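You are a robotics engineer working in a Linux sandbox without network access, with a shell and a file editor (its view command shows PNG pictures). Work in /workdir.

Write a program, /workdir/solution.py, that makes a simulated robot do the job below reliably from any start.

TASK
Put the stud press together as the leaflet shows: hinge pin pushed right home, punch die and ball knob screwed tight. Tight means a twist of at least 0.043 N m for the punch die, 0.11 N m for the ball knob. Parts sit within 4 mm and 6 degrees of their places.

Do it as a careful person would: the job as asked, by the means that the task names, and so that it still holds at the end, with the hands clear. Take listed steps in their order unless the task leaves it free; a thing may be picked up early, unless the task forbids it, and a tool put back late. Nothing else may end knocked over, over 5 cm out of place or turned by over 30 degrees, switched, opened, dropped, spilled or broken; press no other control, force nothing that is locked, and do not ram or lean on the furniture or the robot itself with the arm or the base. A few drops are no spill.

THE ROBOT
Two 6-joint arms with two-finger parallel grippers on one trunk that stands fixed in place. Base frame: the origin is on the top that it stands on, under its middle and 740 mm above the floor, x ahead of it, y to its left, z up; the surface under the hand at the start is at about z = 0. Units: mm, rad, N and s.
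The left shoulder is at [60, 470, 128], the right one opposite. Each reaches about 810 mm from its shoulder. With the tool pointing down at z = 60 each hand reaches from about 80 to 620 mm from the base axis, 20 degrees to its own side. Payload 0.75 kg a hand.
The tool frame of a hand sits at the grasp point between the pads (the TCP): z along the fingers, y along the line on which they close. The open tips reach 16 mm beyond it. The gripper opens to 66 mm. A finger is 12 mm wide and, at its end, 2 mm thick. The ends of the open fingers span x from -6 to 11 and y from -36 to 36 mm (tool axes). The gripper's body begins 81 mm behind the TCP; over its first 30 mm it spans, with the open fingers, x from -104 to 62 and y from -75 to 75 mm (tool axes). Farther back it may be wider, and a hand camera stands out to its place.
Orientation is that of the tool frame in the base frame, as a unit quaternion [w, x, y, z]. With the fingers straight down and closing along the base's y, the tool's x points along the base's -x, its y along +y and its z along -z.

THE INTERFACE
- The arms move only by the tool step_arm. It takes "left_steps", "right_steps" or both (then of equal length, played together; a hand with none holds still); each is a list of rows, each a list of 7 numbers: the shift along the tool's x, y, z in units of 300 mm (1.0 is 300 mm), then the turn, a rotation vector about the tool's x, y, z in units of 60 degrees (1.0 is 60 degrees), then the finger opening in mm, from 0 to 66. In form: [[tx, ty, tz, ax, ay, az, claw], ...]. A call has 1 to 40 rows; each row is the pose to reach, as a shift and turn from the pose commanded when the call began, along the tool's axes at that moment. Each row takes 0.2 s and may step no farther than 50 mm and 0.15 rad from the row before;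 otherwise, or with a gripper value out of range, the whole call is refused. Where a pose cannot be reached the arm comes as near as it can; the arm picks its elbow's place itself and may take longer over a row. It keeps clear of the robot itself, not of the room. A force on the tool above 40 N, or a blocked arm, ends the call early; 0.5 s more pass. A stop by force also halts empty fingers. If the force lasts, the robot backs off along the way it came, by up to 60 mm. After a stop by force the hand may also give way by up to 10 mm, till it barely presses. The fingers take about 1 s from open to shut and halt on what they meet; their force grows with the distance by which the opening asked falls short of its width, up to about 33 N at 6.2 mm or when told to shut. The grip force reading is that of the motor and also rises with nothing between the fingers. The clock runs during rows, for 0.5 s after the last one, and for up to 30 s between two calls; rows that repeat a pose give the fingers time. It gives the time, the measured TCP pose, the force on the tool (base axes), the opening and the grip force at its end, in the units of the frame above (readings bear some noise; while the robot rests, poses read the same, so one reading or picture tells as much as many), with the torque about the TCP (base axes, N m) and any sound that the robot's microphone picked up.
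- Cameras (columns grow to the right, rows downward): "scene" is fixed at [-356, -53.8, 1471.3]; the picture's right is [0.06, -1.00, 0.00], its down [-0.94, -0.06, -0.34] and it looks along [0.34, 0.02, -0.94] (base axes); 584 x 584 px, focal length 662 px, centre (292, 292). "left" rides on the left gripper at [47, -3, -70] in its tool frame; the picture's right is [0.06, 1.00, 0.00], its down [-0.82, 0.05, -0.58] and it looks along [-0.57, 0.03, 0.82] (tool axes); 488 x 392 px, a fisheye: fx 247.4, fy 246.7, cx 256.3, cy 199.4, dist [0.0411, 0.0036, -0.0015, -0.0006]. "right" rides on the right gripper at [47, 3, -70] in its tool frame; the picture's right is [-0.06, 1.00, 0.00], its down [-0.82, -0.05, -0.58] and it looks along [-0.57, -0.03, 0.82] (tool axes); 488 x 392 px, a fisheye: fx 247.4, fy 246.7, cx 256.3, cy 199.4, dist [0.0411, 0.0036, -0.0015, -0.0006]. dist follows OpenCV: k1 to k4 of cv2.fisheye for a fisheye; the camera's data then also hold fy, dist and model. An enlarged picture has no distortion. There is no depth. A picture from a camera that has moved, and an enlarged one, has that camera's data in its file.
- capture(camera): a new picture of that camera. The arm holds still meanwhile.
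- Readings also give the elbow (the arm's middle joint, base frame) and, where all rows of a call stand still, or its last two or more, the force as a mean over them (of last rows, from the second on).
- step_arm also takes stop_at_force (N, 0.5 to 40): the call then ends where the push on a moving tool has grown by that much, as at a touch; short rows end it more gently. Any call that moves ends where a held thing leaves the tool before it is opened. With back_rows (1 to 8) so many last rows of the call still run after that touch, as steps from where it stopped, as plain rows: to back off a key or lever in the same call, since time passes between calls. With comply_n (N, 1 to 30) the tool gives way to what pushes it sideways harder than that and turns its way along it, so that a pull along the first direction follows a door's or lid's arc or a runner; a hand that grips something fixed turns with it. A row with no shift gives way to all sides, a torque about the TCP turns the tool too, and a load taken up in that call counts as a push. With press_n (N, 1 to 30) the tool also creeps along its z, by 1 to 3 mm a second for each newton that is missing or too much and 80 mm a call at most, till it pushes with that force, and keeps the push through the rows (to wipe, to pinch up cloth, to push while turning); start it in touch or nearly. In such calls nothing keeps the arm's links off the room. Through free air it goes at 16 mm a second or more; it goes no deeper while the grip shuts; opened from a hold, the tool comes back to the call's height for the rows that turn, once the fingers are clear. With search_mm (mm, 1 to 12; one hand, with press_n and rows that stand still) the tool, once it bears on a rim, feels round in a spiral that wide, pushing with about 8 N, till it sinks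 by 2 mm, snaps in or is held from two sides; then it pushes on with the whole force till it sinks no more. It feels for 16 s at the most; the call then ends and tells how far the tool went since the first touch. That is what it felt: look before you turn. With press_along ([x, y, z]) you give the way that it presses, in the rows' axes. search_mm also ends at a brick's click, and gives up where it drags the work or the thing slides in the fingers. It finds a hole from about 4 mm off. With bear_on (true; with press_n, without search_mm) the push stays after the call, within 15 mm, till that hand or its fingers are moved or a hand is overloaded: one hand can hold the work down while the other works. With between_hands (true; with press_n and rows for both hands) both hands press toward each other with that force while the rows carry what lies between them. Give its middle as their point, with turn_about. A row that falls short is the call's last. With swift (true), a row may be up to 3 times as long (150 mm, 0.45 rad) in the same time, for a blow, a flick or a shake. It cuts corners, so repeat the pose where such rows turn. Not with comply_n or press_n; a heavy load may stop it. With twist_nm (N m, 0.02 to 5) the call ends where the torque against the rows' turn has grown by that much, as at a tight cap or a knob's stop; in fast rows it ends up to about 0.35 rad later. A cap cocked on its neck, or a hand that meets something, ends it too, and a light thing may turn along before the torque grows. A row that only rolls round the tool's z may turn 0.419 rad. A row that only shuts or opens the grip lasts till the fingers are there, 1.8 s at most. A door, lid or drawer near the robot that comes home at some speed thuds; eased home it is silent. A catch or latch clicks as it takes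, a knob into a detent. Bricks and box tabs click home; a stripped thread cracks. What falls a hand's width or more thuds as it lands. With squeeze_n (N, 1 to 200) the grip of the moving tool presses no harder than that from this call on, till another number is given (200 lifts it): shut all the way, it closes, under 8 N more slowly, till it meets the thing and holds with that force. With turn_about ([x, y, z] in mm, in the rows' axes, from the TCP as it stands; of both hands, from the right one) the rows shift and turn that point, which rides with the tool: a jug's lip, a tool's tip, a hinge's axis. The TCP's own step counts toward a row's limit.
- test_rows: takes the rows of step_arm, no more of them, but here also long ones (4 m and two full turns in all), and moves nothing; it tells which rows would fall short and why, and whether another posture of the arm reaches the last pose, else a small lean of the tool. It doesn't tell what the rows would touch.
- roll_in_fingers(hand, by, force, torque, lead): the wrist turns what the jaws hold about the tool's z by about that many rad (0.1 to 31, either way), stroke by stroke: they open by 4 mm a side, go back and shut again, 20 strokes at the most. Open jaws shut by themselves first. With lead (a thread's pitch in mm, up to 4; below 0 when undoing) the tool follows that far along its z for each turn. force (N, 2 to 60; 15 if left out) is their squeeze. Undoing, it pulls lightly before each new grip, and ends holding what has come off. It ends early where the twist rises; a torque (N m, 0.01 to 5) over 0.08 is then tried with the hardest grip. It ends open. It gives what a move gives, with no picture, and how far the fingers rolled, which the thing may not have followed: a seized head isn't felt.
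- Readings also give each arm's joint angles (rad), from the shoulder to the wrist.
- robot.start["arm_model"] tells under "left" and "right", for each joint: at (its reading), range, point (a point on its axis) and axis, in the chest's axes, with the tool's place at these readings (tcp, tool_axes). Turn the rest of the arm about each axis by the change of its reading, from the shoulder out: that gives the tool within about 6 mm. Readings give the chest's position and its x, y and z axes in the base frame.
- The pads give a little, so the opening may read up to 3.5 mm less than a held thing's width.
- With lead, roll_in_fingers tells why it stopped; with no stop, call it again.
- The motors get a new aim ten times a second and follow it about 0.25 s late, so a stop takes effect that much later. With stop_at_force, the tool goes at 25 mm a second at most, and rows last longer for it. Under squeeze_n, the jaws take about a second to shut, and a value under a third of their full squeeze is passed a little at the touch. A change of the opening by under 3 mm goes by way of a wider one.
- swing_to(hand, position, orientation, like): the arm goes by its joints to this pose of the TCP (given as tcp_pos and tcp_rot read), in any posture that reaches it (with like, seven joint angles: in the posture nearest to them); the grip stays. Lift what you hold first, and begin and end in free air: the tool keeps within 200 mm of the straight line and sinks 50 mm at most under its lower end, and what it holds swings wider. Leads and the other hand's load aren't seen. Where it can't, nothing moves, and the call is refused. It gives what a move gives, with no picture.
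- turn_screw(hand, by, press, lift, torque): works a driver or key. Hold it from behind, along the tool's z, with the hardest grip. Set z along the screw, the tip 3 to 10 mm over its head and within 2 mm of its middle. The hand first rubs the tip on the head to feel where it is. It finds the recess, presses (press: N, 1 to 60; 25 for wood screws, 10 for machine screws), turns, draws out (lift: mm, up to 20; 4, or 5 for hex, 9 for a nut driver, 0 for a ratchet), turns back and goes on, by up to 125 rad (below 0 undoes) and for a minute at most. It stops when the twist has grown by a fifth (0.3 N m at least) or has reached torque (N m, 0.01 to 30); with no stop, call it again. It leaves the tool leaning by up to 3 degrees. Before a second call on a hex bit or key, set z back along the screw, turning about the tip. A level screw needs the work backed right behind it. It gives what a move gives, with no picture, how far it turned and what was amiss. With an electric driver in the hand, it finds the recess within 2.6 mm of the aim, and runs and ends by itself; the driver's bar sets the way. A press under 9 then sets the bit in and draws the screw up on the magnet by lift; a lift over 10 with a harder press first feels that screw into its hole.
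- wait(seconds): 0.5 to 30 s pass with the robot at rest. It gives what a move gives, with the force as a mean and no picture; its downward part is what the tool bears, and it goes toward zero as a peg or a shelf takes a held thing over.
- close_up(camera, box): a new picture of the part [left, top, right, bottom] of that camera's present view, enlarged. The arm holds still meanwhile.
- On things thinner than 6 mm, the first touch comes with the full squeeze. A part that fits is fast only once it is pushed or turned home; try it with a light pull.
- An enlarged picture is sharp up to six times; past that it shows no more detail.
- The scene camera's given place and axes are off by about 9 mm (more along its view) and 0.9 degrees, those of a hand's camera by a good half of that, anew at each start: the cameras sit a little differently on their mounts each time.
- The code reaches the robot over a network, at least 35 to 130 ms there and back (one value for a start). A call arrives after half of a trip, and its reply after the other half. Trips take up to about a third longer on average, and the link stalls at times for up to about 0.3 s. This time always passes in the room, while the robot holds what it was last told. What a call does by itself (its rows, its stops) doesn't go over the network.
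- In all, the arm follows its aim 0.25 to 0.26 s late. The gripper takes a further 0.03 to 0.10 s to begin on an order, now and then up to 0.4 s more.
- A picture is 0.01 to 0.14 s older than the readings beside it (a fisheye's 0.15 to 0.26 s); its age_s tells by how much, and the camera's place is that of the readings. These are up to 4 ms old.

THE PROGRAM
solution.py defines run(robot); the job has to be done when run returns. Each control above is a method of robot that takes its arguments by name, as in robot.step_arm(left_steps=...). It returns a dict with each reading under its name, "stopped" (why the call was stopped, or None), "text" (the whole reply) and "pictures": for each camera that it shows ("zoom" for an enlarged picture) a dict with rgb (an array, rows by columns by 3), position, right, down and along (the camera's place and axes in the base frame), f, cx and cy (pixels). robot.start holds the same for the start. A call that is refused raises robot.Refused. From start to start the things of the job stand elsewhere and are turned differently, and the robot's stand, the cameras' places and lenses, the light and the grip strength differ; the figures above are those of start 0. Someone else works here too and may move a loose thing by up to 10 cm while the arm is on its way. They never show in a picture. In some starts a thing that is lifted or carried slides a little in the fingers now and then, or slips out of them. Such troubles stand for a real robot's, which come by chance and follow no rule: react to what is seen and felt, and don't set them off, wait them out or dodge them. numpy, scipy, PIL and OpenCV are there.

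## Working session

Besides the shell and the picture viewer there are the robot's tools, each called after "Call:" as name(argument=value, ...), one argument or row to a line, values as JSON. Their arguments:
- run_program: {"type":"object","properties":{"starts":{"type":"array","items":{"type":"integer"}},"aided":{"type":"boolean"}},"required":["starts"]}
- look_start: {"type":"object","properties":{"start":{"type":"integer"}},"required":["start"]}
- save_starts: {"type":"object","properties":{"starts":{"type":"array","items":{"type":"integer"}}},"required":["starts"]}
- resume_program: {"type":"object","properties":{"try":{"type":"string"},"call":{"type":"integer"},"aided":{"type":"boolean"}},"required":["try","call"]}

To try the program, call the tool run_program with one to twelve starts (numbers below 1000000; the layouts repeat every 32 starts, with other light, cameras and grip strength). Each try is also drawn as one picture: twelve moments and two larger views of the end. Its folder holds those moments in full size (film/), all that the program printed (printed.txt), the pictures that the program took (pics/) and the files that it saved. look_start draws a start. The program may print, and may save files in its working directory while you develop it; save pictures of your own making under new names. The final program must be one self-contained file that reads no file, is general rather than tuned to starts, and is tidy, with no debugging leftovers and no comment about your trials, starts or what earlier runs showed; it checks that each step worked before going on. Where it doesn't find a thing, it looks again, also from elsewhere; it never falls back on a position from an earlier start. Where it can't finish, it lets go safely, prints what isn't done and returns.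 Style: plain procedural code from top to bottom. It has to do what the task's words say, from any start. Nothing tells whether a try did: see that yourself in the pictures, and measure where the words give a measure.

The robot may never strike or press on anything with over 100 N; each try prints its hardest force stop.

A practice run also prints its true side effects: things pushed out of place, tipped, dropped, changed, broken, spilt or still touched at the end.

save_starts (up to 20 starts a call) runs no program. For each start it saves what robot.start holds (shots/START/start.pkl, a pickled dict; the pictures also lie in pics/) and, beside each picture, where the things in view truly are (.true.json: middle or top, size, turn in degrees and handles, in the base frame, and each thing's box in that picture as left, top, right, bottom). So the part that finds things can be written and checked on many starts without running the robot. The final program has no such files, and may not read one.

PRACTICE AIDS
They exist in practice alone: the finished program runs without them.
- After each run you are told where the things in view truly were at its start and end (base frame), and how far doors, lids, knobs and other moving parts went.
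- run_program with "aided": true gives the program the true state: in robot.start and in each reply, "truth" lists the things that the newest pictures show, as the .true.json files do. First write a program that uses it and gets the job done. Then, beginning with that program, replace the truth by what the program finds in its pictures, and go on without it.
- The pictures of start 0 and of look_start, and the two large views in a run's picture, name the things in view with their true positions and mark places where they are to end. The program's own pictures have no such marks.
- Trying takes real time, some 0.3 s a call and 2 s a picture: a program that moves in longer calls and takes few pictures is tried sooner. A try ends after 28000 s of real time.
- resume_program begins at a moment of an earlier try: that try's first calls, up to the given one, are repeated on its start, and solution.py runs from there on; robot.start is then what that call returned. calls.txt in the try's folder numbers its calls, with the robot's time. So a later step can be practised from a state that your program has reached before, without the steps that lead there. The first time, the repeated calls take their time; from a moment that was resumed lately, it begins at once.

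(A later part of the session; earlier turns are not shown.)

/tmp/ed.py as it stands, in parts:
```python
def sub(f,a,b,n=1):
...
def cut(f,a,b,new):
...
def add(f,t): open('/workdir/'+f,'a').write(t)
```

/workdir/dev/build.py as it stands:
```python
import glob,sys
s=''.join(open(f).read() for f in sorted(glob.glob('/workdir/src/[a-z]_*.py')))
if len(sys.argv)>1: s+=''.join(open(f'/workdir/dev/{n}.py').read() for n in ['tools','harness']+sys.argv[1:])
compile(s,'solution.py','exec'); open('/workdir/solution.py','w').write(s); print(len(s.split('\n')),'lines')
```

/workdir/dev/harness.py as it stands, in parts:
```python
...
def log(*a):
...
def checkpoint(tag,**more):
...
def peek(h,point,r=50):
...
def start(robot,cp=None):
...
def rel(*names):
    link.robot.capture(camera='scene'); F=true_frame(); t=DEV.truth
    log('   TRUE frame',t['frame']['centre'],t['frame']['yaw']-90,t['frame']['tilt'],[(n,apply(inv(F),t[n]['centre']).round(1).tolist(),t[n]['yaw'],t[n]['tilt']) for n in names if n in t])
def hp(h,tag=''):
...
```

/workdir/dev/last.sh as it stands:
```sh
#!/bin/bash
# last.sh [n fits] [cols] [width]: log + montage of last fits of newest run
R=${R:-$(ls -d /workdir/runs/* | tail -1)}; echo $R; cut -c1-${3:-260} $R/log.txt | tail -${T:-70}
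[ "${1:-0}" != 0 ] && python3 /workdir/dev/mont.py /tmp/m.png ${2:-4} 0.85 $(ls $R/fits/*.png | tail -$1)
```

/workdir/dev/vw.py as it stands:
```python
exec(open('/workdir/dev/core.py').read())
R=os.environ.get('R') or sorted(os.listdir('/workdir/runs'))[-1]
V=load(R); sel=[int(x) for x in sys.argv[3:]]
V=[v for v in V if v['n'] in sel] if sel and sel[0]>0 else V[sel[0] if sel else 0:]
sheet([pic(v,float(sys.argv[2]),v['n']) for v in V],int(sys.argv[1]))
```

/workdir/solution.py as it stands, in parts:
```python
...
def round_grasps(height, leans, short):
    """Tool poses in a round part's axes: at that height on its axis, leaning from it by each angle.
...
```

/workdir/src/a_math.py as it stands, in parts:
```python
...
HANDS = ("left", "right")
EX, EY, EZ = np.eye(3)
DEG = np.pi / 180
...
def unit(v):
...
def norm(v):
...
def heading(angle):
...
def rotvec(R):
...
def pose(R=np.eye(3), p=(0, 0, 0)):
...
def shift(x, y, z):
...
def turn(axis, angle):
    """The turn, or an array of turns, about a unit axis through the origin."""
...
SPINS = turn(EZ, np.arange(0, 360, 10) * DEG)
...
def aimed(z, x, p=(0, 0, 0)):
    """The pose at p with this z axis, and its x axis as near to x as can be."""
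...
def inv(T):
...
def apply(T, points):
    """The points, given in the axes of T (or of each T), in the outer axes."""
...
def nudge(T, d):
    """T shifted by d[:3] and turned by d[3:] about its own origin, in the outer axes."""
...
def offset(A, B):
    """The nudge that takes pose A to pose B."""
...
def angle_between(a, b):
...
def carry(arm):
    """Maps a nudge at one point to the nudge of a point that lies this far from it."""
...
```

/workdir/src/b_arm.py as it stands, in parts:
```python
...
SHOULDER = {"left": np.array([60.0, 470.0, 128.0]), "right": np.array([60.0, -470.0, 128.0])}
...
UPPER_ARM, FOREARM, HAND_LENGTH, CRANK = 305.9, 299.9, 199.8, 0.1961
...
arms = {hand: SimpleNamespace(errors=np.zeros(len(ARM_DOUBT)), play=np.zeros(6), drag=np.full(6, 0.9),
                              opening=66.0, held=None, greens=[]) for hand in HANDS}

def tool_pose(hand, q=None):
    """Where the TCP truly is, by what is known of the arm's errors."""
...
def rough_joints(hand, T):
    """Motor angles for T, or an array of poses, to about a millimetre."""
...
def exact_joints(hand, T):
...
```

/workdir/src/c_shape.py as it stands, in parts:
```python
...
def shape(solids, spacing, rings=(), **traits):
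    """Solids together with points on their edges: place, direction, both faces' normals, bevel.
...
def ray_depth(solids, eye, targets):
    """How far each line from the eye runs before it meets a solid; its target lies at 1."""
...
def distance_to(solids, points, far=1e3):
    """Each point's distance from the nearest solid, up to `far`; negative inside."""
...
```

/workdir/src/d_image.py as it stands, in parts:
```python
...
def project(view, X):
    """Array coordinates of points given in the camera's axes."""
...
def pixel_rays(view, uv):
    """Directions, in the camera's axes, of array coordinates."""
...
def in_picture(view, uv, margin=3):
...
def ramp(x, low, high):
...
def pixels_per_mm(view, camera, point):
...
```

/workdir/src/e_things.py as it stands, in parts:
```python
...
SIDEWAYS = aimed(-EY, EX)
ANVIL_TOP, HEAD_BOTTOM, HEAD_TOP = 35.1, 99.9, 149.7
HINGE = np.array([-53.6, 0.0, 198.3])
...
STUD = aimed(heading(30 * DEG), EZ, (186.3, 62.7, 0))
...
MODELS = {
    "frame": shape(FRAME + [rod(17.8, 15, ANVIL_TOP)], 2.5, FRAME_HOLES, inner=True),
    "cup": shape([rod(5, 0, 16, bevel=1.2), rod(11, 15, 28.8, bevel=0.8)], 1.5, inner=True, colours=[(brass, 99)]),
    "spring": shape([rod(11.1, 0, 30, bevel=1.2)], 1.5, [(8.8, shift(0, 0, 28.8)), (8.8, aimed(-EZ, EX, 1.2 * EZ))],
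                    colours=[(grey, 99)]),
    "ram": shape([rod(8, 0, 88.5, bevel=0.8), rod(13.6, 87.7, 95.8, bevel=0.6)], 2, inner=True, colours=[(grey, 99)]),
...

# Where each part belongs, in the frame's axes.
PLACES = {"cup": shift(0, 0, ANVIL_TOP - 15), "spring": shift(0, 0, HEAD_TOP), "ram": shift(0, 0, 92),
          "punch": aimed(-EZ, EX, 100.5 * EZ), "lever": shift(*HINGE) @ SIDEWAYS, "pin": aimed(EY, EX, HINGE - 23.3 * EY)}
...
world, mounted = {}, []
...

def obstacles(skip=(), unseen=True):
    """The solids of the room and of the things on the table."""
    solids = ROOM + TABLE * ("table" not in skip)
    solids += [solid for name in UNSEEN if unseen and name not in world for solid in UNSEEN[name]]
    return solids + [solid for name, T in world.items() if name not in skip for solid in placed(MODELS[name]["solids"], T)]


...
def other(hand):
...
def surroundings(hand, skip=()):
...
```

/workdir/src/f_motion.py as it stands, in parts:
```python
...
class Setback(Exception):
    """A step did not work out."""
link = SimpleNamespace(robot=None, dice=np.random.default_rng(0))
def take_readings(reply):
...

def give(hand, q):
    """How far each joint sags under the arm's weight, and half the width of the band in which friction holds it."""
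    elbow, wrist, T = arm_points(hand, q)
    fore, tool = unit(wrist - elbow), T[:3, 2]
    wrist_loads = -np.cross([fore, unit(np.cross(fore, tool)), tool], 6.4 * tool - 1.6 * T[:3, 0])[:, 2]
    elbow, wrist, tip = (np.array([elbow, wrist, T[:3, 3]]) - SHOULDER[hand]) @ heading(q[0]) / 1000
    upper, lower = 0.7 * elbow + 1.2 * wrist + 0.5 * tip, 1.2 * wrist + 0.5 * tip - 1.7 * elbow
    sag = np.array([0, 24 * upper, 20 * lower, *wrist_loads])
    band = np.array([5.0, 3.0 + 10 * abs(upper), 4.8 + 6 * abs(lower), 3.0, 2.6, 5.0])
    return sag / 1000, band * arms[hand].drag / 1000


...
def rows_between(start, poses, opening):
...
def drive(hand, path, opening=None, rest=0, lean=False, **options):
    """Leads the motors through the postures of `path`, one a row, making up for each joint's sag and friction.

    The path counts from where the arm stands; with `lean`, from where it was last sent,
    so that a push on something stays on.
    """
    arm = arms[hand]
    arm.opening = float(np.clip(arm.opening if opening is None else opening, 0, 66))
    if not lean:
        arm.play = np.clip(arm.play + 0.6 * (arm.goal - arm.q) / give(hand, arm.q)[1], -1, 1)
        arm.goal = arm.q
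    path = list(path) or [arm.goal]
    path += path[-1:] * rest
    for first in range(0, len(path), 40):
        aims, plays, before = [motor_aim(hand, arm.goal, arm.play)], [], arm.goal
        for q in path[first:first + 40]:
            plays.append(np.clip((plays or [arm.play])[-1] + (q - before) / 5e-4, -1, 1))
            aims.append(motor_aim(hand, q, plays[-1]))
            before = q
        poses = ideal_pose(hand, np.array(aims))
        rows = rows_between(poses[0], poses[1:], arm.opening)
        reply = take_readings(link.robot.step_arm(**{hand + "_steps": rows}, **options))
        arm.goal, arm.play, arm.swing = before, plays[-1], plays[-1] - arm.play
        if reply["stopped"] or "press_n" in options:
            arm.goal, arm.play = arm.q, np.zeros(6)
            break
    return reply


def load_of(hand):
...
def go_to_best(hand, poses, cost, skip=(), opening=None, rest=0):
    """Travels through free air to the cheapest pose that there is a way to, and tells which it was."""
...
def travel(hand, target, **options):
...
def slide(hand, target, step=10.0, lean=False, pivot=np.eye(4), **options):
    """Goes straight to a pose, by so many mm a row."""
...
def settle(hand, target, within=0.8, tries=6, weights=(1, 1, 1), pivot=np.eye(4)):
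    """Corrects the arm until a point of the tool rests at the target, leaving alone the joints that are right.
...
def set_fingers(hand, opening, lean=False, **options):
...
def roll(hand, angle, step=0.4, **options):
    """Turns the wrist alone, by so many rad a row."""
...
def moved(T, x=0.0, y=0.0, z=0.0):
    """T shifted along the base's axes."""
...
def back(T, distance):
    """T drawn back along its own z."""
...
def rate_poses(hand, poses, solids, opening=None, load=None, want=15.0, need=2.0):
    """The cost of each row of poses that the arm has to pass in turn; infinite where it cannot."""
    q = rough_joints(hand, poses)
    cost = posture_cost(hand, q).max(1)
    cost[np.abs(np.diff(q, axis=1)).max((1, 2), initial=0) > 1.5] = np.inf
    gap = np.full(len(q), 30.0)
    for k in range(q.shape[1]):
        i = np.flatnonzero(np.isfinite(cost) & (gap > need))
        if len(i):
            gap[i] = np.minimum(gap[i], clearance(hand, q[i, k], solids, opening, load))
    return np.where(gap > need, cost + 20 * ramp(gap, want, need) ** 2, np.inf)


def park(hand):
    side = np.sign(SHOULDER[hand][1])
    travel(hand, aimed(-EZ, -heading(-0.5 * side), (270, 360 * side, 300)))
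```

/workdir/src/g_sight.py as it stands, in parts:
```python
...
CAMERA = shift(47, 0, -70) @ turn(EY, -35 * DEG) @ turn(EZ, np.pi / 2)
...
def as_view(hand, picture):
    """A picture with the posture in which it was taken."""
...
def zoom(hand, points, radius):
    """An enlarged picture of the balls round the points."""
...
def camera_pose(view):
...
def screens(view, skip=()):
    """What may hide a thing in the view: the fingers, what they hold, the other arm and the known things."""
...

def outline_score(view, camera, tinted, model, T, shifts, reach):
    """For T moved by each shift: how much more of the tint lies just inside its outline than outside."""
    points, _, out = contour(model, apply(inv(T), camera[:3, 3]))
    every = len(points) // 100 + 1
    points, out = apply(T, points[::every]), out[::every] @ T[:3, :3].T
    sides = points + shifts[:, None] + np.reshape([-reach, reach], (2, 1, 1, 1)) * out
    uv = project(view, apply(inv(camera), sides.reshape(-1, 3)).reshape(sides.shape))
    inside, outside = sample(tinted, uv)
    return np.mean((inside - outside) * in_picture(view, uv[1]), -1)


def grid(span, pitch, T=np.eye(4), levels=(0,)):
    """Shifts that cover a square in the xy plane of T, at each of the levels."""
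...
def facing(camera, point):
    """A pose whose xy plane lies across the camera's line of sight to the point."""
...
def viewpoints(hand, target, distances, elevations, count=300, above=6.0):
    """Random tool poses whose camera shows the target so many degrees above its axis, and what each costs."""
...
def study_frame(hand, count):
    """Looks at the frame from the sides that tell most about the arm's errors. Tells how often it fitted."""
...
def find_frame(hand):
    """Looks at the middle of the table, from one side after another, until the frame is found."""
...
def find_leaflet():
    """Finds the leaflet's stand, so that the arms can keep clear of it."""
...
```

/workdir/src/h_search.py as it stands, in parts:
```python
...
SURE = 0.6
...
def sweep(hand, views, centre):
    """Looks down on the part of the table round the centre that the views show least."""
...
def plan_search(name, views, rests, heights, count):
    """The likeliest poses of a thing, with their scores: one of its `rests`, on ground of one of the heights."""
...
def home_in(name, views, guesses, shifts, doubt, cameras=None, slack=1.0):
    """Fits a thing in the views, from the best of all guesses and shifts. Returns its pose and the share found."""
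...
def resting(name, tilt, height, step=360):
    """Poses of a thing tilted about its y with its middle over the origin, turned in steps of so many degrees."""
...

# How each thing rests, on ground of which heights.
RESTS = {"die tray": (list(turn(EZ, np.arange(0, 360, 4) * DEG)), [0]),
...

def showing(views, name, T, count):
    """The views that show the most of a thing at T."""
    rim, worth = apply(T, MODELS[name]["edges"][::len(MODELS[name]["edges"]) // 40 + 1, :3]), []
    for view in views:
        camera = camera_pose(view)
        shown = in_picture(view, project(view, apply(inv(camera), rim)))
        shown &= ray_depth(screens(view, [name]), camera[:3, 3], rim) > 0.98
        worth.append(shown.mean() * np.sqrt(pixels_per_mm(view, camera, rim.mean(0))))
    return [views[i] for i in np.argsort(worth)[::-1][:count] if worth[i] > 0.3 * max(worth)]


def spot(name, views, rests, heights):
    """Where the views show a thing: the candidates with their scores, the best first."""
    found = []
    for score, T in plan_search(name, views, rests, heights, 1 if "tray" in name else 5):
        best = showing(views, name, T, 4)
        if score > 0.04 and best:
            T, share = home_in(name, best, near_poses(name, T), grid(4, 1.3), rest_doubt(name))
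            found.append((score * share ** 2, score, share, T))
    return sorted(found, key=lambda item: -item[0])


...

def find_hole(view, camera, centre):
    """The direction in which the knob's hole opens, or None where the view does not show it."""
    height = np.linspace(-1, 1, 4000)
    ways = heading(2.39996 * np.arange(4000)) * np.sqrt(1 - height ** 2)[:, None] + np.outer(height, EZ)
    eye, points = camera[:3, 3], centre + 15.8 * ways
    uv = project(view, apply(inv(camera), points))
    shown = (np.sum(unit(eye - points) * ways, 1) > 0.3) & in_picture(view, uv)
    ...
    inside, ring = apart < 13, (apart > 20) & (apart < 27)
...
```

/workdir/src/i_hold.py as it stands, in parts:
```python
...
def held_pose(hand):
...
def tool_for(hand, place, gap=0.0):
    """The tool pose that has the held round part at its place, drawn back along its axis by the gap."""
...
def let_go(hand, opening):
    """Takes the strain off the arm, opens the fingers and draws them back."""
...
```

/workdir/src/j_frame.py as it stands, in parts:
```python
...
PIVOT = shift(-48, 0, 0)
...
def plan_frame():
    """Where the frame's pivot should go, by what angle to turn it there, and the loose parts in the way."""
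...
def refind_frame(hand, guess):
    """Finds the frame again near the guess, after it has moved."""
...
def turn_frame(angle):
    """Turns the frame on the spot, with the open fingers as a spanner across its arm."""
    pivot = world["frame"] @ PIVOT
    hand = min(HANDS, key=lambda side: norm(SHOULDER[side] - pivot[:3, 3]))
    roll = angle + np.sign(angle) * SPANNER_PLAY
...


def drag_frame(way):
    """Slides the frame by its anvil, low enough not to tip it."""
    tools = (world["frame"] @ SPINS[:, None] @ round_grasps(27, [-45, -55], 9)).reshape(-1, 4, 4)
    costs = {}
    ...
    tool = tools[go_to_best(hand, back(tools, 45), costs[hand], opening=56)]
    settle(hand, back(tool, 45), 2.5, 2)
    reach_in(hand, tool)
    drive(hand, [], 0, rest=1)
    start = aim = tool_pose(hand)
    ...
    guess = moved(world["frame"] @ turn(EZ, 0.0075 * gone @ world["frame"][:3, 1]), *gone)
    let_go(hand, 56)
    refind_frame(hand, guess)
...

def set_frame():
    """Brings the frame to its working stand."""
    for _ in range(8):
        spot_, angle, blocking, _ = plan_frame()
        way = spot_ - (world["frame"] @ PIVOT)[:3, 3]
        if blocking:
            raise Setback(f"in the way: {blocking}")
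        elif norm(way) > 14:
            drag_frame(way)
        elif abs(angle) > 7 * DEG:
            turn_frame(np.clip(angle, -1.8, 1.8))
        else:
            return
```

View /tmp/m.png

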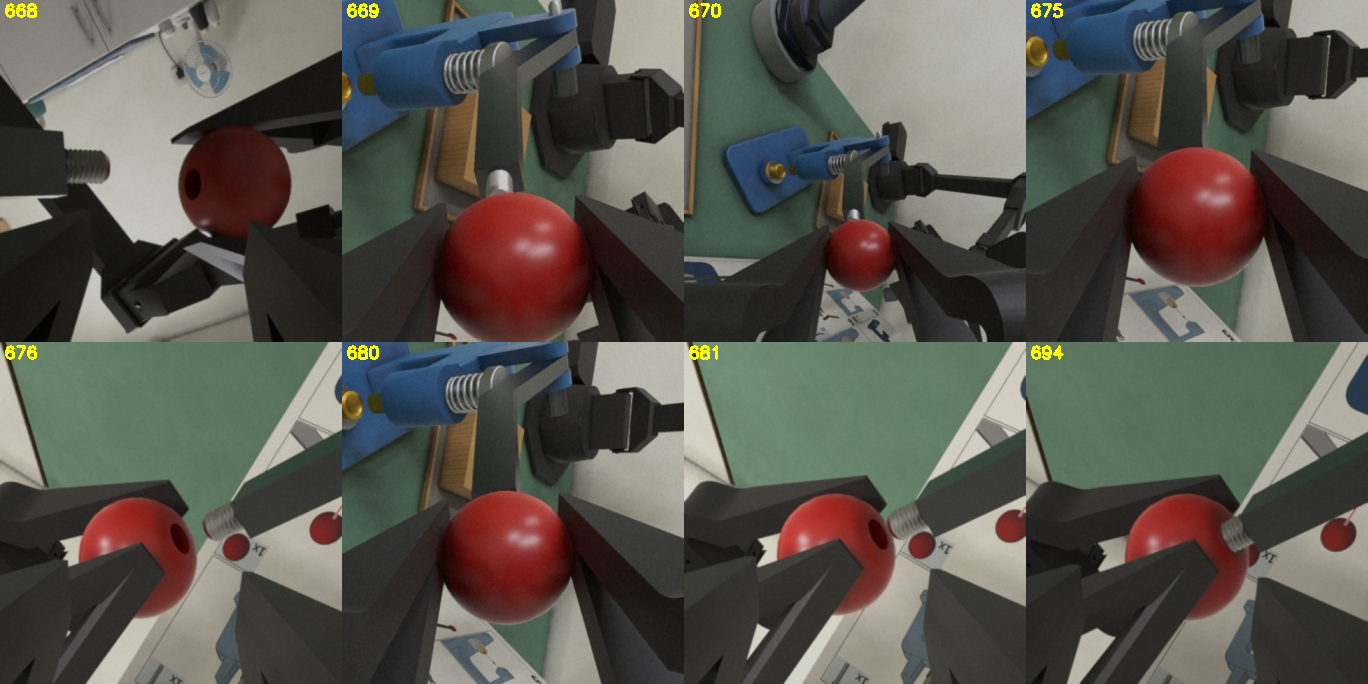

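```bash
cd /workdir && cat > dev/exp23.py <<'EOF'
def tq(h,tag):
    a=arms[h]; P=world['frame']@PLACES['knob']
    log(tag,'q5',round(a.q[5],4),'lag5',round((a.goal[5]-a.q[5])*1000,1),'twist',round(-a.torque@tool_pose(h)[:3,2],3),'gap',a.gap,a.squeeze,'centre',apply(inv(P),held_pose(h)[:3,3]).round(1))
def run(robot):
    start(robot,'/workdir/runs/044_start12/cp_knobon.pkl'); h='right'; arm=arms[h]; L='left'
    F=world['frame']; place=F@PLACES['knob']; rel('knob','lever'); tq(h,'resumed')
    tip=apply(F@PLACES['lever']@STUD,(0,0,11))
    slide(h,tool_for(h,place,3),2,lean=True); tq(h,'eased')
    roll(h,2.6-arm.q[5],0.15,twist_nm=0.15); tq(h,'rolled'); rel('knob','lever')
    slide(h,tool_pose(h),5,lean=True); centre=held_pose(h)[:3,3]
    for k in range(10):
        set_fingers(h,43,lean=True); rel('knob')
        roll(h,-2.6-arm.q[5]); centre=centre-place[:3,2]*1.0
        settle(h,aimed(-place[:3,2],tool_pose(h)[:3,0],centre)@shift(0,0,-3),1.0,2)
        set_fingers(h,0,lean=True,squeeze_n=17); tq(h,'shut')
        r=roll(h,5.2,0.15,twist_nm=0.15); tq(h,'rolled'); rel('knob','lever')
        if k%2==0: peek(L,tip,35)
        if r['stopped']: break
    checkpoint('knobbottom'); peek(L,tip,35)
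    for k in range(10):
        roll(h,0.006 if k<6 else 0.03); tq(h,'fine')
    rel('knob')
    set_fingers(h,0,lean=True,squeeze_n=200)
    for k in range(8):
        roll(h,0.01 if k<5 else 0.05); tq(h,'full')
    rel('knob')
    let_go(h,46); rel('knob','lever','pin'); peek(L,tip,35); park(h); park(L)
EOF
python3 dev/build.py exp23
```

```text
1904 lines
```

Call:
resume_program(
  try="044_start12",
  call=694,
  aided=true,
)

```text
start 12: the program ran to its end; ended at 1258 s after 90 calls; force stops 0; side effects: none; picture: runs/045_start12/film.png
truly, at the start (base frame, mm): stud press frame middle [230.0, 49.0, 105.0], turned 88.0 degrees; cup die middle [159.0, 269.0, 46.0], turned -92.0 degrees; return spring middle [156.0, 199.0, 61.0], turned -92.0 degrees; ram middle [2.0, 270.0, 48.0], turned -70.0 degrees; press lever middle [191.0, -204.0, 23.0], turned -67.0 degrees; hinge pin middle [202.0, 157.0, 16.0], turned -75.0 degrees; punch die middle [7.0, 183.0, 15.0], turned 9.0 degrees; ball knob middle [-15.0, -192.0, 16.0], turned 115.0 degrees; die tray middle [172.0, 233.0, 29.0], turned -92.0 degrees; stud press leaflet middle [460.0, 14.0, 133.0], turned -89.0 degrees; lever tray middle [179.0, -198.0, 9.0], turned -85.0 degrees
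truly, at the end (base frame, mm): stud press frame middle [195.0, 31.0, 105.0], turned 40.0 degrees; cup die middle [217.0, 4.0, 35.0], turned 72.0 degrees; return spring middle [218.0, 4.0, 165.0], turned 60.0 degrees; ram middle [217.0, 4.0, 140.0], turned 55.0 degrees; press lever middle [244.0, -29.0, 229.0], turned 40.0 degrees; hinge pin middle [189.0, 48.0, 199.0], turned 130.0 degrees; punch die middle [217.0, 4.0, 85.0], turned -125.0 degrees; ball knob middle [313.0, -110.0, 266.0], turned 30.0 degrees; die tray middle [171.0, 234.0, 29.0], turned -92.0 degrees; lever tray middle [179.0, -198.0, 9.0], turned -85.0 degrees; stud press leaflet middle [460.0, 14.0, 133.0], turned -89.0 degrees
```

```bash
cd /workdir && T=100 dev/last.sh 0 | sed 's/TRUE frame//'; python3 dev/vw.py 4 0.6 -8
```

```text
/workdir/runs/045_start12
[695 1099s]     [195.0, 31.0, 105.0] -50.0 0 [('knob', [156.2, 5.4, 274.0], 37.0, 60), ('lever', [41.4, 2.4, 229.0], 42.0, 61)]
[695 1099s] resumed q5 0.05 lag5 -0.1 twist -0.1 gap 29.4 21.1 centre [-2.  -1.6 11.5]
[696 1101s] eased q5 0.05 lag5 1.0 twist 0.0 gap 29.4 21.2 centre [-1.2 -0.8 11.7]
[697 1107s] rolled q5 2.58 lag5 17.9 twist 0.08 gap 29.4 21.4 centre [-6.1  2.1  7.3]
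[698 1107s]     [195.0, 31.0, 105.0] -50.0 0 [('knob', [154.4, 1.7, 271.0], -124.0, 60), ('lever', [41.6, 1.0, 229.0], 40.0, 60)]
[701 1109s]     [195.0, 31.0, 105.0] -50.0 0 [('knob', [155.0, 2.4, 269.0], -124.0, 61)]
[704 1116s] shut q5 -2.6 lag5 6.9 twist -0.01 gap 30.0 15.4 centre [-6.7  4.5  9.4]
[705 1126s] rolled q5 2.59 lag5 17.9 twist 0.12 gap 29.4 15.3 centre [-6.5  2.8  7.7]
[706 1126s]     [195.0, 31.0, 105.0] -50.0 0 [('knob', [153.6, 2.3, 270.0], -41.0, 61), ('lever', [43.0, 1.1, 229.0], 41.0, 61)]
[709 1127s]     [195.0, 31.0, 105.0] -50.0 0 [('knob', [154.3, 3.1, 269.0], -40.0, 61)]
[712 1134s] shut q5 -2.6 lag5 4.8 twist 0.09 gap 30.0 15.3 centre [-8.4  6.7  7.6]
[713 1141s] rolled q5 2.6 lag5 13.1 twist 0.08 gap 29.4 14.3 centre [-9.5  3.8  5.1]
[714 1141s]     [195.0, 31.0, 105.0] -50.0 0 [('knob', [153.4, 5.1, 268.0], 30.0, 61), ('lever', [42.2, 1.8, 229.0], 41.0, 61)]
[716 1143s]     [195.0, 31.0, 105.0] -50.0 0 [('knob', [152.7, 4.4, 268.0], 30.0, 61)]
[720 1150s] shut q5 -2.57 lag5 0.1 twist 0.06 gap 31.0 15.4 centre [-7.3  4.7  7.8]
[721 1158s] rolled q5 2.62 lag5 7.6 twist 0.09 gap 30.7 15.1 centre [-8.4  2.7  6.5]
[722 1158s]     [195.0, 31.0, 105.0] -50.0 0 [('knob', [151.8, 6.4, 270.0], 64.0, 60), ('lever', [42.1, 3.2, 230.0], 41.0, 60)]
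[725 1160s]     [195.0, 31.0, 105.0] -50.0 0 [('knob', [152.3, 0.8, 268.0], 65.0, 61)]
[729 1167s] shut q5 -2.58 lag5 -1.7 twist 0.03 gap 29.7 15.0 centre [-6.7  5.5  5.6]
[730 1175s] rolled q5 2.61 lag5 6.2 twist 0.13 gap 29.0 14.6 centre [-7.5  1.7  3.3]
[731 1175s]     [195.0, 31.0, 105.0] -50.0 0 [('knob', [150.7, 3.5, 269.0], 156.0, 60), ('lever', [42.2, 1.8, 230.0], 41.0, 60)]
[733 1177s]     [195.0, 31.0, 105.0] -50.0 0 [('knob', [151.4, 2.8, 267.0], 158.0, 61)]
[736 1183s] shut q5 -2.6 lag5 13.6 twist -0.08 gap 29.7 15.4 centre [-6.8  7.4  5.3]
[737 1192s] rolled q5 2.59 lag5 21.9 twist 0.1 gap 29.4 15.1 centre [-8.6  3.9  3.2]
[738 1192s]     [195.0, 31.0, 105.0] -50.0 0 [('knob', [150.5, 4.9, 267.0], -145.0, 61), ('lever', [42.2, 1.8, 229.0], 41.0, 61)]
[741 1194s]     [195.0, 31.0, 105.0] -50.0 0 [('knob', [150.7, 3.5, 267.0], -145.0, 61)]
[744 1200s] shut q5 -2.6 lag5 6.7 twist 0.1 gap 30.7 16.4 centre [-6.5  5.   4.7]
[745 1208s] rolled q5 2.6 lag5 11.2 twist 0.11 gap 30.4 15.6 centre [-6.8  2.3  3.3]
[746 1208s]     [195.0, 31.0, 105.0] -50.0 0 [('knob', [149.1, 4.8, 269.0], -108.0, 60), ('lever', [42.2, 1.8, 230.0], 40.0, 60)]
[748 1210s]     [195.0, 31.0, 105.0] -50.0 0 [('knob', [150.0, 2.7, 266.0], -106.0, 61)]
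[752 1217s] shut q5 -2.58 lag5 -2.0 twist -0.02 gap 30.7 16.3 centre [-7.5  5.7  2.6]
[753 1226s]    > step_arm {'twist_nm': 0.15} stopped in row 34 (right hand): the torque grew by the amount asked; the commanded pose is now the measured one ['stopped in row 34 (right hand): the torque grew by the amount asked; the commanded pose is now the me
[753 1226s] rolled q5 2.22 lag5 0.0 twist -0.13 gap 29.0 16.9 centre [-8.3  2.3 -1. ]
[754 1226s]     [195.0, 31.0, 105.0] -50.0 0 [('knob', [147.7, 4.6, 266.0], 31.0, 61), ('lever', [42.2, 1.8, 229.0], 42.0, 61)]
[755 1226s] CHECKPOINT knobbottom call 755 real 336
[757 1227s] fine q5 2.22 lag5 8.0 twist -0.1 gap 29.0 17.1 centre [-8.4  2.2 -1. ]
[758 1228s] fine q5 2.22 lag5 14.0 twist -0.1 gap 29.0 17.3 centre [-8.4  2.2 -1. ]
[759 1229s] fine q5 2.22 lag5 17.8 twist 0.06 gap 29.0 17.1 centre [-8.6  2.4 -1.1]
[760 1230s] fine q5 2.23 lag5 20.9 twist 0.06 gap 29.0 16.7 centre [-8.8  2.3 -0.9]
[761 1231s] fine q5 2.24 lag5 14.8 twist 0.13 gap 29.0 17.3 centre [-8.5  2.5 -1.1]
[762 1231s] fine q5 2.24 lag5 19.1 twist 0.13 gap 29.0 17.0 centre [-8.5  2.4 -1. ]
[763 1232s] fine q5 2.27 lag5 24.9 twist 0.21 gap 29.0 16.7 centre [-8.   2.4 -1. ]
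[764 1233s] fine q5 2.29 lag5 27.9 twist 0.32 gap 29.0 16.7 centre [-8.2  2.2 -0.9]
[765 1234s] fine q5 2.32 lag5 26.8 twist 0.44 gap 29.0 17.4 centre [-8.2  2.2 -1.1]
[766 1235s] fine q5 2.35 lag5 29.1 twist 0.42 gap 29.0 17.2 centre [-8.4  2.  -1.1]
[767 1235s]     [195.0, 31.0, 105.0] -50.0 0 [('knob', [148.5, 4.0, 266.0], 29.0, 61)]
[769 1237s] full q5 2.36 lag5 31.8 twist 0.39 gap 29.0 17.4 centre [-8.7  2.  -1.2]
[770 1238s] full q5 2.37 lag5 27.8 twist 0.36 gap 29.0 17.5 centre [-8.9  2.  -1.2]
[771 1239s] full q5 2.38 lag5 26.0 twist 0.34 gap 29.4 17.8 centre [-8.9  1.9 -1.2]
[772 1240s] full q5 2.39 lag5 33.9 twist 0.37 gap 29.4 18.0 centre [-8.7  1.9 -1.2]
[773 1240s] full q5 2.4 lag5 29.8 twist 0.4 gap 29.4 18.1 centre [-8.8  2.  -1.3]
[774 1241s] full q5 2.45 lag5 29.6 twist 0.33 gap 29.4 17.7 centre [-8.9  2.1 -1.4]
[775 1242s] full q5 2.5 lag5 30.7 twist 0.28 gap 29.4 18.1 centre [-8.5  2.  -1.7]
[776 1243s] full q5 2.55 lag5 28.1 twist 0.33 gap 29.0 17.7 centre [-8.5  2.2 -1.9]
[777 1243s]     [195.0, 31.0, 105.0] -50.0 0 [('knob', [148.6, 2.6, 266.0], 29.0, 61)]
[781 1247s]     [195.0, 31.0, 105.0] -50.0 0 [('knob', [148.9, -0.2, 266.0], 30.0, 61), ('lever', [42.5, -1.0, 229.0], 40.0, 61), ('pin', [-51.9, 6.3, 199.0], 130.0, 90)]
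```

View /tmp/m.png

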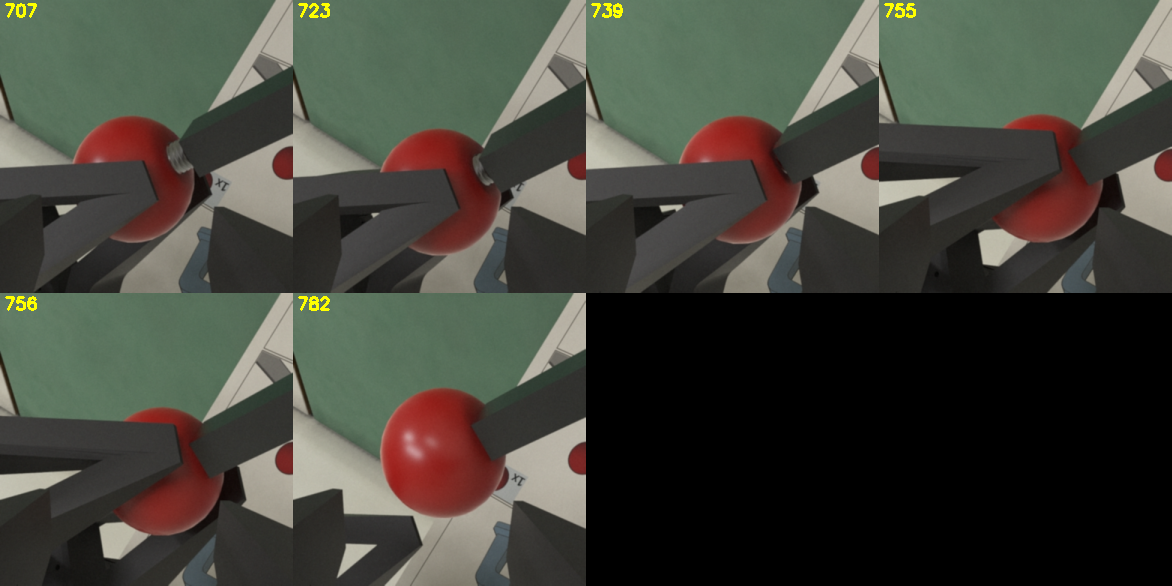

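```bash
cd /workdir; grep -h "left the tool" runs/*/log.txt | cut -c1-330 | head -3; grep -h CHECKPOINT runs/016_start*/log.txt runs/022_start12/log.txt; grep -h "  > " runs/0[2-4]*/log.txt | sed 's/^[^>]*>//' | cut -c1-170 | sed 's/[0-9.]\+/N/g' | sort | uniq -c | sort -rn | head; cp -r src /tmp/src_backup_045
```

```text
[110 268s]    > step_arm {} stopped in row 9 (right hand): the held thing left the tool; the commanded pose is now the measured one ['stopped in row 9 (right hand): the held thing left the tool; the commanded pose is now the measured one']
[133 199s]    > step_arm {} stopped in row 5 (left hand): the held thing left the tool; the commanded pose is now the measured one ['stopped in row 5 (left hand): the held thing left the tool; the commanded pose is now the measured one']
[388 679s]    > step_arm {} stopped in row 16 (right hand): the held thing left the tool; the commanded pose is now the measured one ['stopped in row 16 (right hand): the held thing left the tool; the commanded pose is now the measured one']
[35 106s] CHECKPOINT cal call 35 real 97
[54 166s] CHECKPOINT seen call 54 real 183
[41 125s] CHECKPOINT cal call 41 real 109
[64 188s] CHECKPOINT seen call 64 real 196
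[34 102s] CHECKPOINT cal call 34 real 92
[57 166s] CHECKPOINT seen call 57 real 182
[39 118s] CHECKPOINT cal call 39 real 108
[56 171s] CHECKPOINT seen call 56 real 182
[101 276s] CHECKPOINT frame call 101 real 91
[131 323s] CHECKPOINT cupline call 131 real 155
[142 335s] CHECKPOINT cup call 142 real 169
      2  roll_in_fingers {'hand': 'right', 'by': N, 'force': N, 'lead': N} the jaws are shut, and hold nothing ['fingers rolled: N', 'strokes: N', 'stopped: the jaws are s
      1  step_arm {} stopped in row N (right hand): the held thing left the tool; the commanded pose is now the measured one ['stopped in row N (right hand): the held thing left 
      1  step_arm {} stopped in row N (right hand): the held thing left the tool; the commanded pose is now the measured one ['stopped in row N (right hand): the held thing lef
      1  step_arm {} stopped in row N (left hand): the held thing left the tool; the commanded pose is now the measured one ['stopped in row N (left hand): the held thing left th
      1  step_arm {} stopped in row N (left hand): the held thing left the tool; the commanded pose is now the measured one ['heard: thud', 'stopped in row N (left hand): the h
      1  step_arm {} None ['right hand out of reach, approached as far as the arm can: row N (row N: joint N at its end (N is at the shoulder); short by N mm and N rad)']
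      1  step_arm {'twist_nm': N} stopped in row N (right hand): the torque grew by the amount asked; the commanded pose is now the measured one ['stopped in row N (right ha
      1  step_arm {'press_n': N, 'press_along': [N, N, N], 'search_mm': N} stopped in row N (left hand): it sank and bears ag
      1  step_arm {'press_n': N, 'press_along': [N, N, N], 'search_mm': N} stopped in row N (left hand): it sank and bears a
      1  step_arm {'press_n': N, 'press_along': [N, N, N], 'search_mm': N} None ['the left tool went since the first touch: [
```

```bash
cd /workdir && python3 - <<'EOF'
exec(open('dev/ed.py').read())
# ---- things
cut('src/e_things.py','# Where each part belongs','def obstacles','''# Where each part belongs, in the frame's axes and in the leaflet's order. The lever rests on the ram.
LEVER_PLACE = shift(*HINGE) @ SIDEWAYS @ turn(EZ, -1.1 * DEG)
PLACES = {"cup": shift(0, 0, ANVIL_TOP - 15), "spring": shift(0, 0, HEAD_TOP), "ram": shift(0, 0, 92),
          "punch": aimed(-EZ, EX, 100.5 * EZ), "lever": LEVER_PLACE, "pin": aimed(EY, EX, HINGE - 23.3 * EY),
          "knob": LEVER_PLACE @ STUD @ shift(0, 0, 15)}

# The poses of the things that are known, the last poses of those that have gone, and the parts on the frame.
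world, mislaid, mounted = {}, {}, []


def note_frame(T):
    """Notes the frame's pose, and with it those of the parts on it."""
    world.update({name: T @ PLACES[name] for name in mounted}, frame=T)


def place_of(name):
    return world["frame"] @ PLACES[name]


def forget(name):
    """Notes that a thing is no longer where it was."""
    if name in world:
        mislaid[name] = world.pop(name)
    if name in mounted:
        mounted.remove(name)


''')
sub('src/b_arm.py','opening=66.0, held=None, greens=[])','opening=66.0, held=None, way_out=None, greens=[])')
# ---- motion
sub('src/f_motion.py','''def give(hand, q):''','''def send(hand, rows, **options):
    """Moves one arm, and makes sure that both hands still have what they held."""
    reply = take_readings(link.robot.step_arm(**{hand + "_steps": rows}, **options))
    for side, arm in arms.items():
        told = side == hand and "left the tool" in (reply["stopped"] or "")
        if arm.held and (told or arm.gap < arm.width - 5):
            name, arm.held, arm.goal = arm.held, None, arm.q
            mislaid[name] = tool_pose(side) @ arm.grip
            raise Setback(f"the {name} slipped out of the {side} hand")
    return reply


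def give(hand, q):''')
sub('src/f_motion.py','''        rows = rows_between(poses[0], poses[1:], arm.opening)
        reply = take_readings(link.robot.step_arm(**{hand + "_steps": rows}, **options))
''','''        reply = send(hand, rows_between(poses[0], poses[1:], arm.opening), **options)
''')
sub('src/f_motion.py','''    reply = take_readings(link.robot.step_arm(**{hand + "_steps": rows}, **options))
    arm.goal = arm.q if''','''    reply = send(hand, rows, **options)
    arm.goal = arm.q if''')
sub('src/f_motion.py','''    cost[np.abs(np.diff(q, axis=1)).max((1, 2), initial=0) > 1.5] = np.inf
''','''    cost[np.abs(np.diff(q, axis=1)).max((1, 2), initial=0) > 1.5] = np.inf
    cost[back(poses, HAND_LENGTH)[..., 2, 3].min(1) < 70] = np.inf
''')
cut('src/f_motion.py','def park(hand)',None,'''def circle(hand, tool, axis, radius):
    """Leads the tool once round a small circle about the axis, and back to its middle."""
    spokes = (aimed(axis, (0.3, 0.5, 0.7)) @ SPINS[::3])[:, :3, 0]
    path = [exact_joints(hand, moved(tool, *radius * spoke)) for spoke in [*spokes, spokes[0], np.zeros(3)]]
    drive(hand, path, lean=True)


def park(hand):
    side = np.sign(SHOULDER[hand][1])
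    spot_ = aimed(-EZ, -heading(-0.5 * side), (270, 360 * side, 300))
    if norm((spot_ - tool_pose(hand))[:3, 3]) > 25:
        travel(hand, spot_)


def nearer_hand(point):
    return min(HANDS, key=lambda hand: norm(SHOULDER[hand] - point))
''')
# ---- sight
sub('src/g_sight.py','''def outline_score(view''','''def outline_score(view''')
# ---- search
cut('src/h_search.py','# How each thing rests','def showing','''# How each thing rests where it was laid out, on ground of which heights.
RESTS = {"die tray": (list(turn(EZ, np.arange(0, 360, 4) * DEG)), [0]),
         "lever tray": (list(turn(EZ, np.arange(0, 360, 4) * DEG)), [0]),
         "cup": ([shift(0, 0, -15)], [46]), "spring": ([np.eye(4)], [46]), "ram": ([np.eye(4)], [0, 6]),
         "punch": (resting("punch", 180, 15.5), [0, 6]), "lever": (resting("lever", 0, 5, 3), [18]),
         "pin": (resting("pin", 87, 7, 12), [0, 6, 10]), "knob": ([shift(0, 0, 15)], [0, 6])}

# How a part may come to lie when it has fallen, and on what.
FALLEN = {"cup": resting("cup", 90, 11, 15) + resting("cup", 180, 14.4), "spring": resting("spring", 90, 11.1, 15)[:12],
          "ram": resting("ram", 86.4, 11, 6) + resting("ram", 180, 47.9), "punch": resting("punch", 90, 7.6, 15),
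          "lever": resting("lever", 180, 5, 3), "pin": [], "knob": []}
GROUNDS = [0, 6, 11, 16, 46]


def uneven(name, T):
    """Tells whether a thing at T may be tilted by what it lies on."""
    return abs(T[2, 2]) < 0.7 if name != "lever" else abs(T[2, 3] - 23) > 3 or T[2, 2] < 0.999


def rest_doubt(name, T):
    """How far a thing that was seen roughly may be from where it seemed to be."""
    return np.diag([4, 4, 3, 0.15, 0.15, 0.12] if uneven(name, T) else [4, 4, 1.2, 0.004, 0.004, 0.12]) ** 2


def near_poses(name, T):
    """T and the same turned a little about the thing's middle."""
    middle, large = pose(p=apply(T, MODELS[name]["middle"])), MODELS[name]["radius"] > 80
    yaws = np.array([0, -1, 1]) * (2 if large else 6) if large or uneven(name, T) else (0,)
    tilts = np.array([0, -1, 1]) * (5 if large else 12) if uneven(name, T) else (0,)
    level = T[:3, 1] if large else unit(np.cross(EZ, T[:3, 2]))
    return [middle @ turn(EZ, yaw * DEG) @ turn(level, tilt * DEG) @ inv(middle) @ T for yaw in yaws for tilt in tilts]


''')
cut('src/h_search.py','def spot(name','def find_hole','''def spot(name, views, anyhow):
    """Where the views show a thing, at its usual rest or `anyhow`: the candidates with their scores, the best first."""
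    rests, heights = RESTS[name]
    if anyhow and name in FALLEN:
        rests, heights = rests + FALLEN[name], sorted({*heights, *GROUNDS} - {10})
    found = []
    for score, T in plan_search(name, views, rests, heights, 1 if "tray" in name else 5):
        best = showing(views, name, T, 4)
        if score > 0.04 and best:
            T, share = home_in(name, best, near_poses(name, T), grid(4, 1.3), rest_doubt(name, T))
            found.append((score * share ** 2, score, share, T))
    return sorted(found, key=lambda item: -item[0])


def go_and_see(hand, points, distances, elevations, skip=(), earlier=(), apart=45, side=None):
    """Takes the camera to where it sees the points best: so many degrees away from the earlier views, or from a side."""
    middle = np.mean(points, 0)
    poses, cost = viewpoints(hand, middle, distances, elevations, 500 if side is None else 1500, 14)
    eyes, solids = (poses @ CAMERA)[:, :3, 3], surroundings(hand, ["table", *skip])
    for view in earlier:
        along = np.abs(unit(eyes - middle) @ unit(camera_pose(view)[:3, 3] - middle))
        cost += 30 * ramp(np.arccos(along), apart * DEG, 0)
    if side is not None:
        cost += 25 * np.arccos(unit(eyes - middle) @ unit(side))
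    order = np.argsort(cost)[:80]
    hidden = np.array([np.mean(ray_depth(solids, eyes[i], points) < 0.99) for i in order])
    go_to_best(hand, poses[order], cost[order] + 40 * hidden, rest=2)


def two_views(hand, name, T, margin, elevations):
    """Enlarged pictures, from two sides, of a thing at T."""
    model, views = MODELS[name], []
    rim = apply(T, model["edges"][::len(model["edges"]) // 40 + 1, :3])
    middle, radius = apply(T, model["middle"]), model["radius"] + margin
    bare = distance_to(obstacles([name], False), rim, 10) > 2
    rim = rim[bare] if bare.any() else rim
    near = max(165, 1.9 * radius)
    for _ in range(2):
        go_and_see(hand, rim, (near, near + 45), elevations, [name], views)
        views.append(zoom(hand, middle, radius))
    return views


def look_closely(hand, name, T):
    """Looks at a loose thing from two sides and notes its pose. Tells whether it was there, near T."""
    views = two_views(hand, name, T, 18, (35, 88))
    T, share = home_in(name, views, near_poses(name, T), grid(8, 1.6, levels=(-4, -2, 0, 2, 4)), rest_doubt(name, T))
    if share > SURE:
        world[name] = with_hole(views, T) if name == "knob" else T
    return share > SURE


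def still_there(name, views):
    """Tells whether the views leave no doubt that a known thing is where it was."""
    T = world[name]
    best = showing(views, name, T, 3, 0.3)
    return not best or home_in(name, best, [T], grid(4, 1.3), rest_doubt(name, T))[1] > 0.4


def seek(hand, names, centre, anyhow=False):
    """Looks over the table round the centre until it has found the things.

    With `anyhow`, they may have fallen, and what else is loose there may have moved too.
    """
    views, tried, names = [], [], list(names)
    for count in range(18):
        if count in (9, 14):
            park(hand)
            hand = other(hand)
        sweep(hand, views, centre)
        if anyhow and count in (2, 6):
            for name in [name for name in RESTS if name in world and name not in mounted + names]:
                if not still_there(name, views):
                    forget(name)
                    names.insert(0, name) if "tray" in name else None
        for name in [name for name in names if name not in world and count >= 2]:
            for _, score, share, T in spot(name, views, anyhow or count >= 7)[:2]:
                middle = apply(T, MODELS[name]["middle"])
                if share > SURE and score > 0.15 and ("tray" in name or not (anyhow or count >= 7)):
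                    world[name] = T
                    centre = middle if "tray" in name and not anyhow else centre
                elif share > (0.45 if count >= 4 else 0.55 if anyhow else 1):
                    if sum(n == name and norm(middle - p) < 12 for n, p in tried) < 1 + count // 9:
                        tried.append((name, middle))
                        look_closely(hand, name, T)
                if name in world:
                    break
            if name not in world and "tray" in name:
                break
        if all(name in world for name in names):
            return park(hand)
    raise Setback("not found: " + ", ".join(name for name in names if name not in world))


''')
cut('src/h_search.py','def showing','def spot(name','''def showing(views, name, T, count, least=0.0):
    """The views that show the most of a thing at T, and more than the `least` share of it."""
    rim, worth = apply(T, MODELS[name]["edges"][::len(MODELS[name]["edges"]) // 40 + 1, :3]), []
    for view in views:
        camera = camera_pose(view)
        shown = in_picture(view, project(view, apply(inv(camera), rim)))
        shown &= ray_depth(screens(view, [name]), camera[:3, 3], rim) > 0.98
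        worth.append((shown.mean() > least) * shown.mean() * np.sqrt(pixels_per_mm(view, camera, rim.mean(0))))
    return [views[i] for i in np.argsort(worth)[::-1][:count] if worth[i] > 0.3 * max(worth)]


''')
sub('src/h_search.py','showing(views, name, T, 3, 0.3)','showing(views, name, T, 3, 0.7)')
add('src/h_search.py','''

def with_hole(views, T):
    """The knob's pose T, turned as the views show its hole. A hole that they do not show is underneath."""
    holes = [find_hole(view, camera_pose(view), T[:3, 3]) for view in views]
    holes = [hole for hole in holes if hole is not None] or [-T[:3, 2] if T[2, 2] > 0.3 else -EZ]
    return aimed(-np.sum(holes, 0), (0.3, 0.5, 0.7), T[:3, 3])
''')
EOF
cat > src/i_hold.py <<'EOF'


# ---------------------------------------------------------------- taking and holding

def grasps_at(poses, width, shorts, rooms=(14,), price=0.0):
    """Ways to take a part where it is so wide, from tool poses in its axes.

    The TCP stays one of the `shorts` before the pose, and the fingers open by one of the `rooms` more than
    the width. The first of each is the best.
    """
    return [SimpleNamespace(pose=back(T, short), width=width, opening=min(width + room, 66),
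                            price=price + 5 * (short - shorts[0]) + 0.7 * (rooms[0] - room))
            for T in poses for short in shorts for room in rooms]


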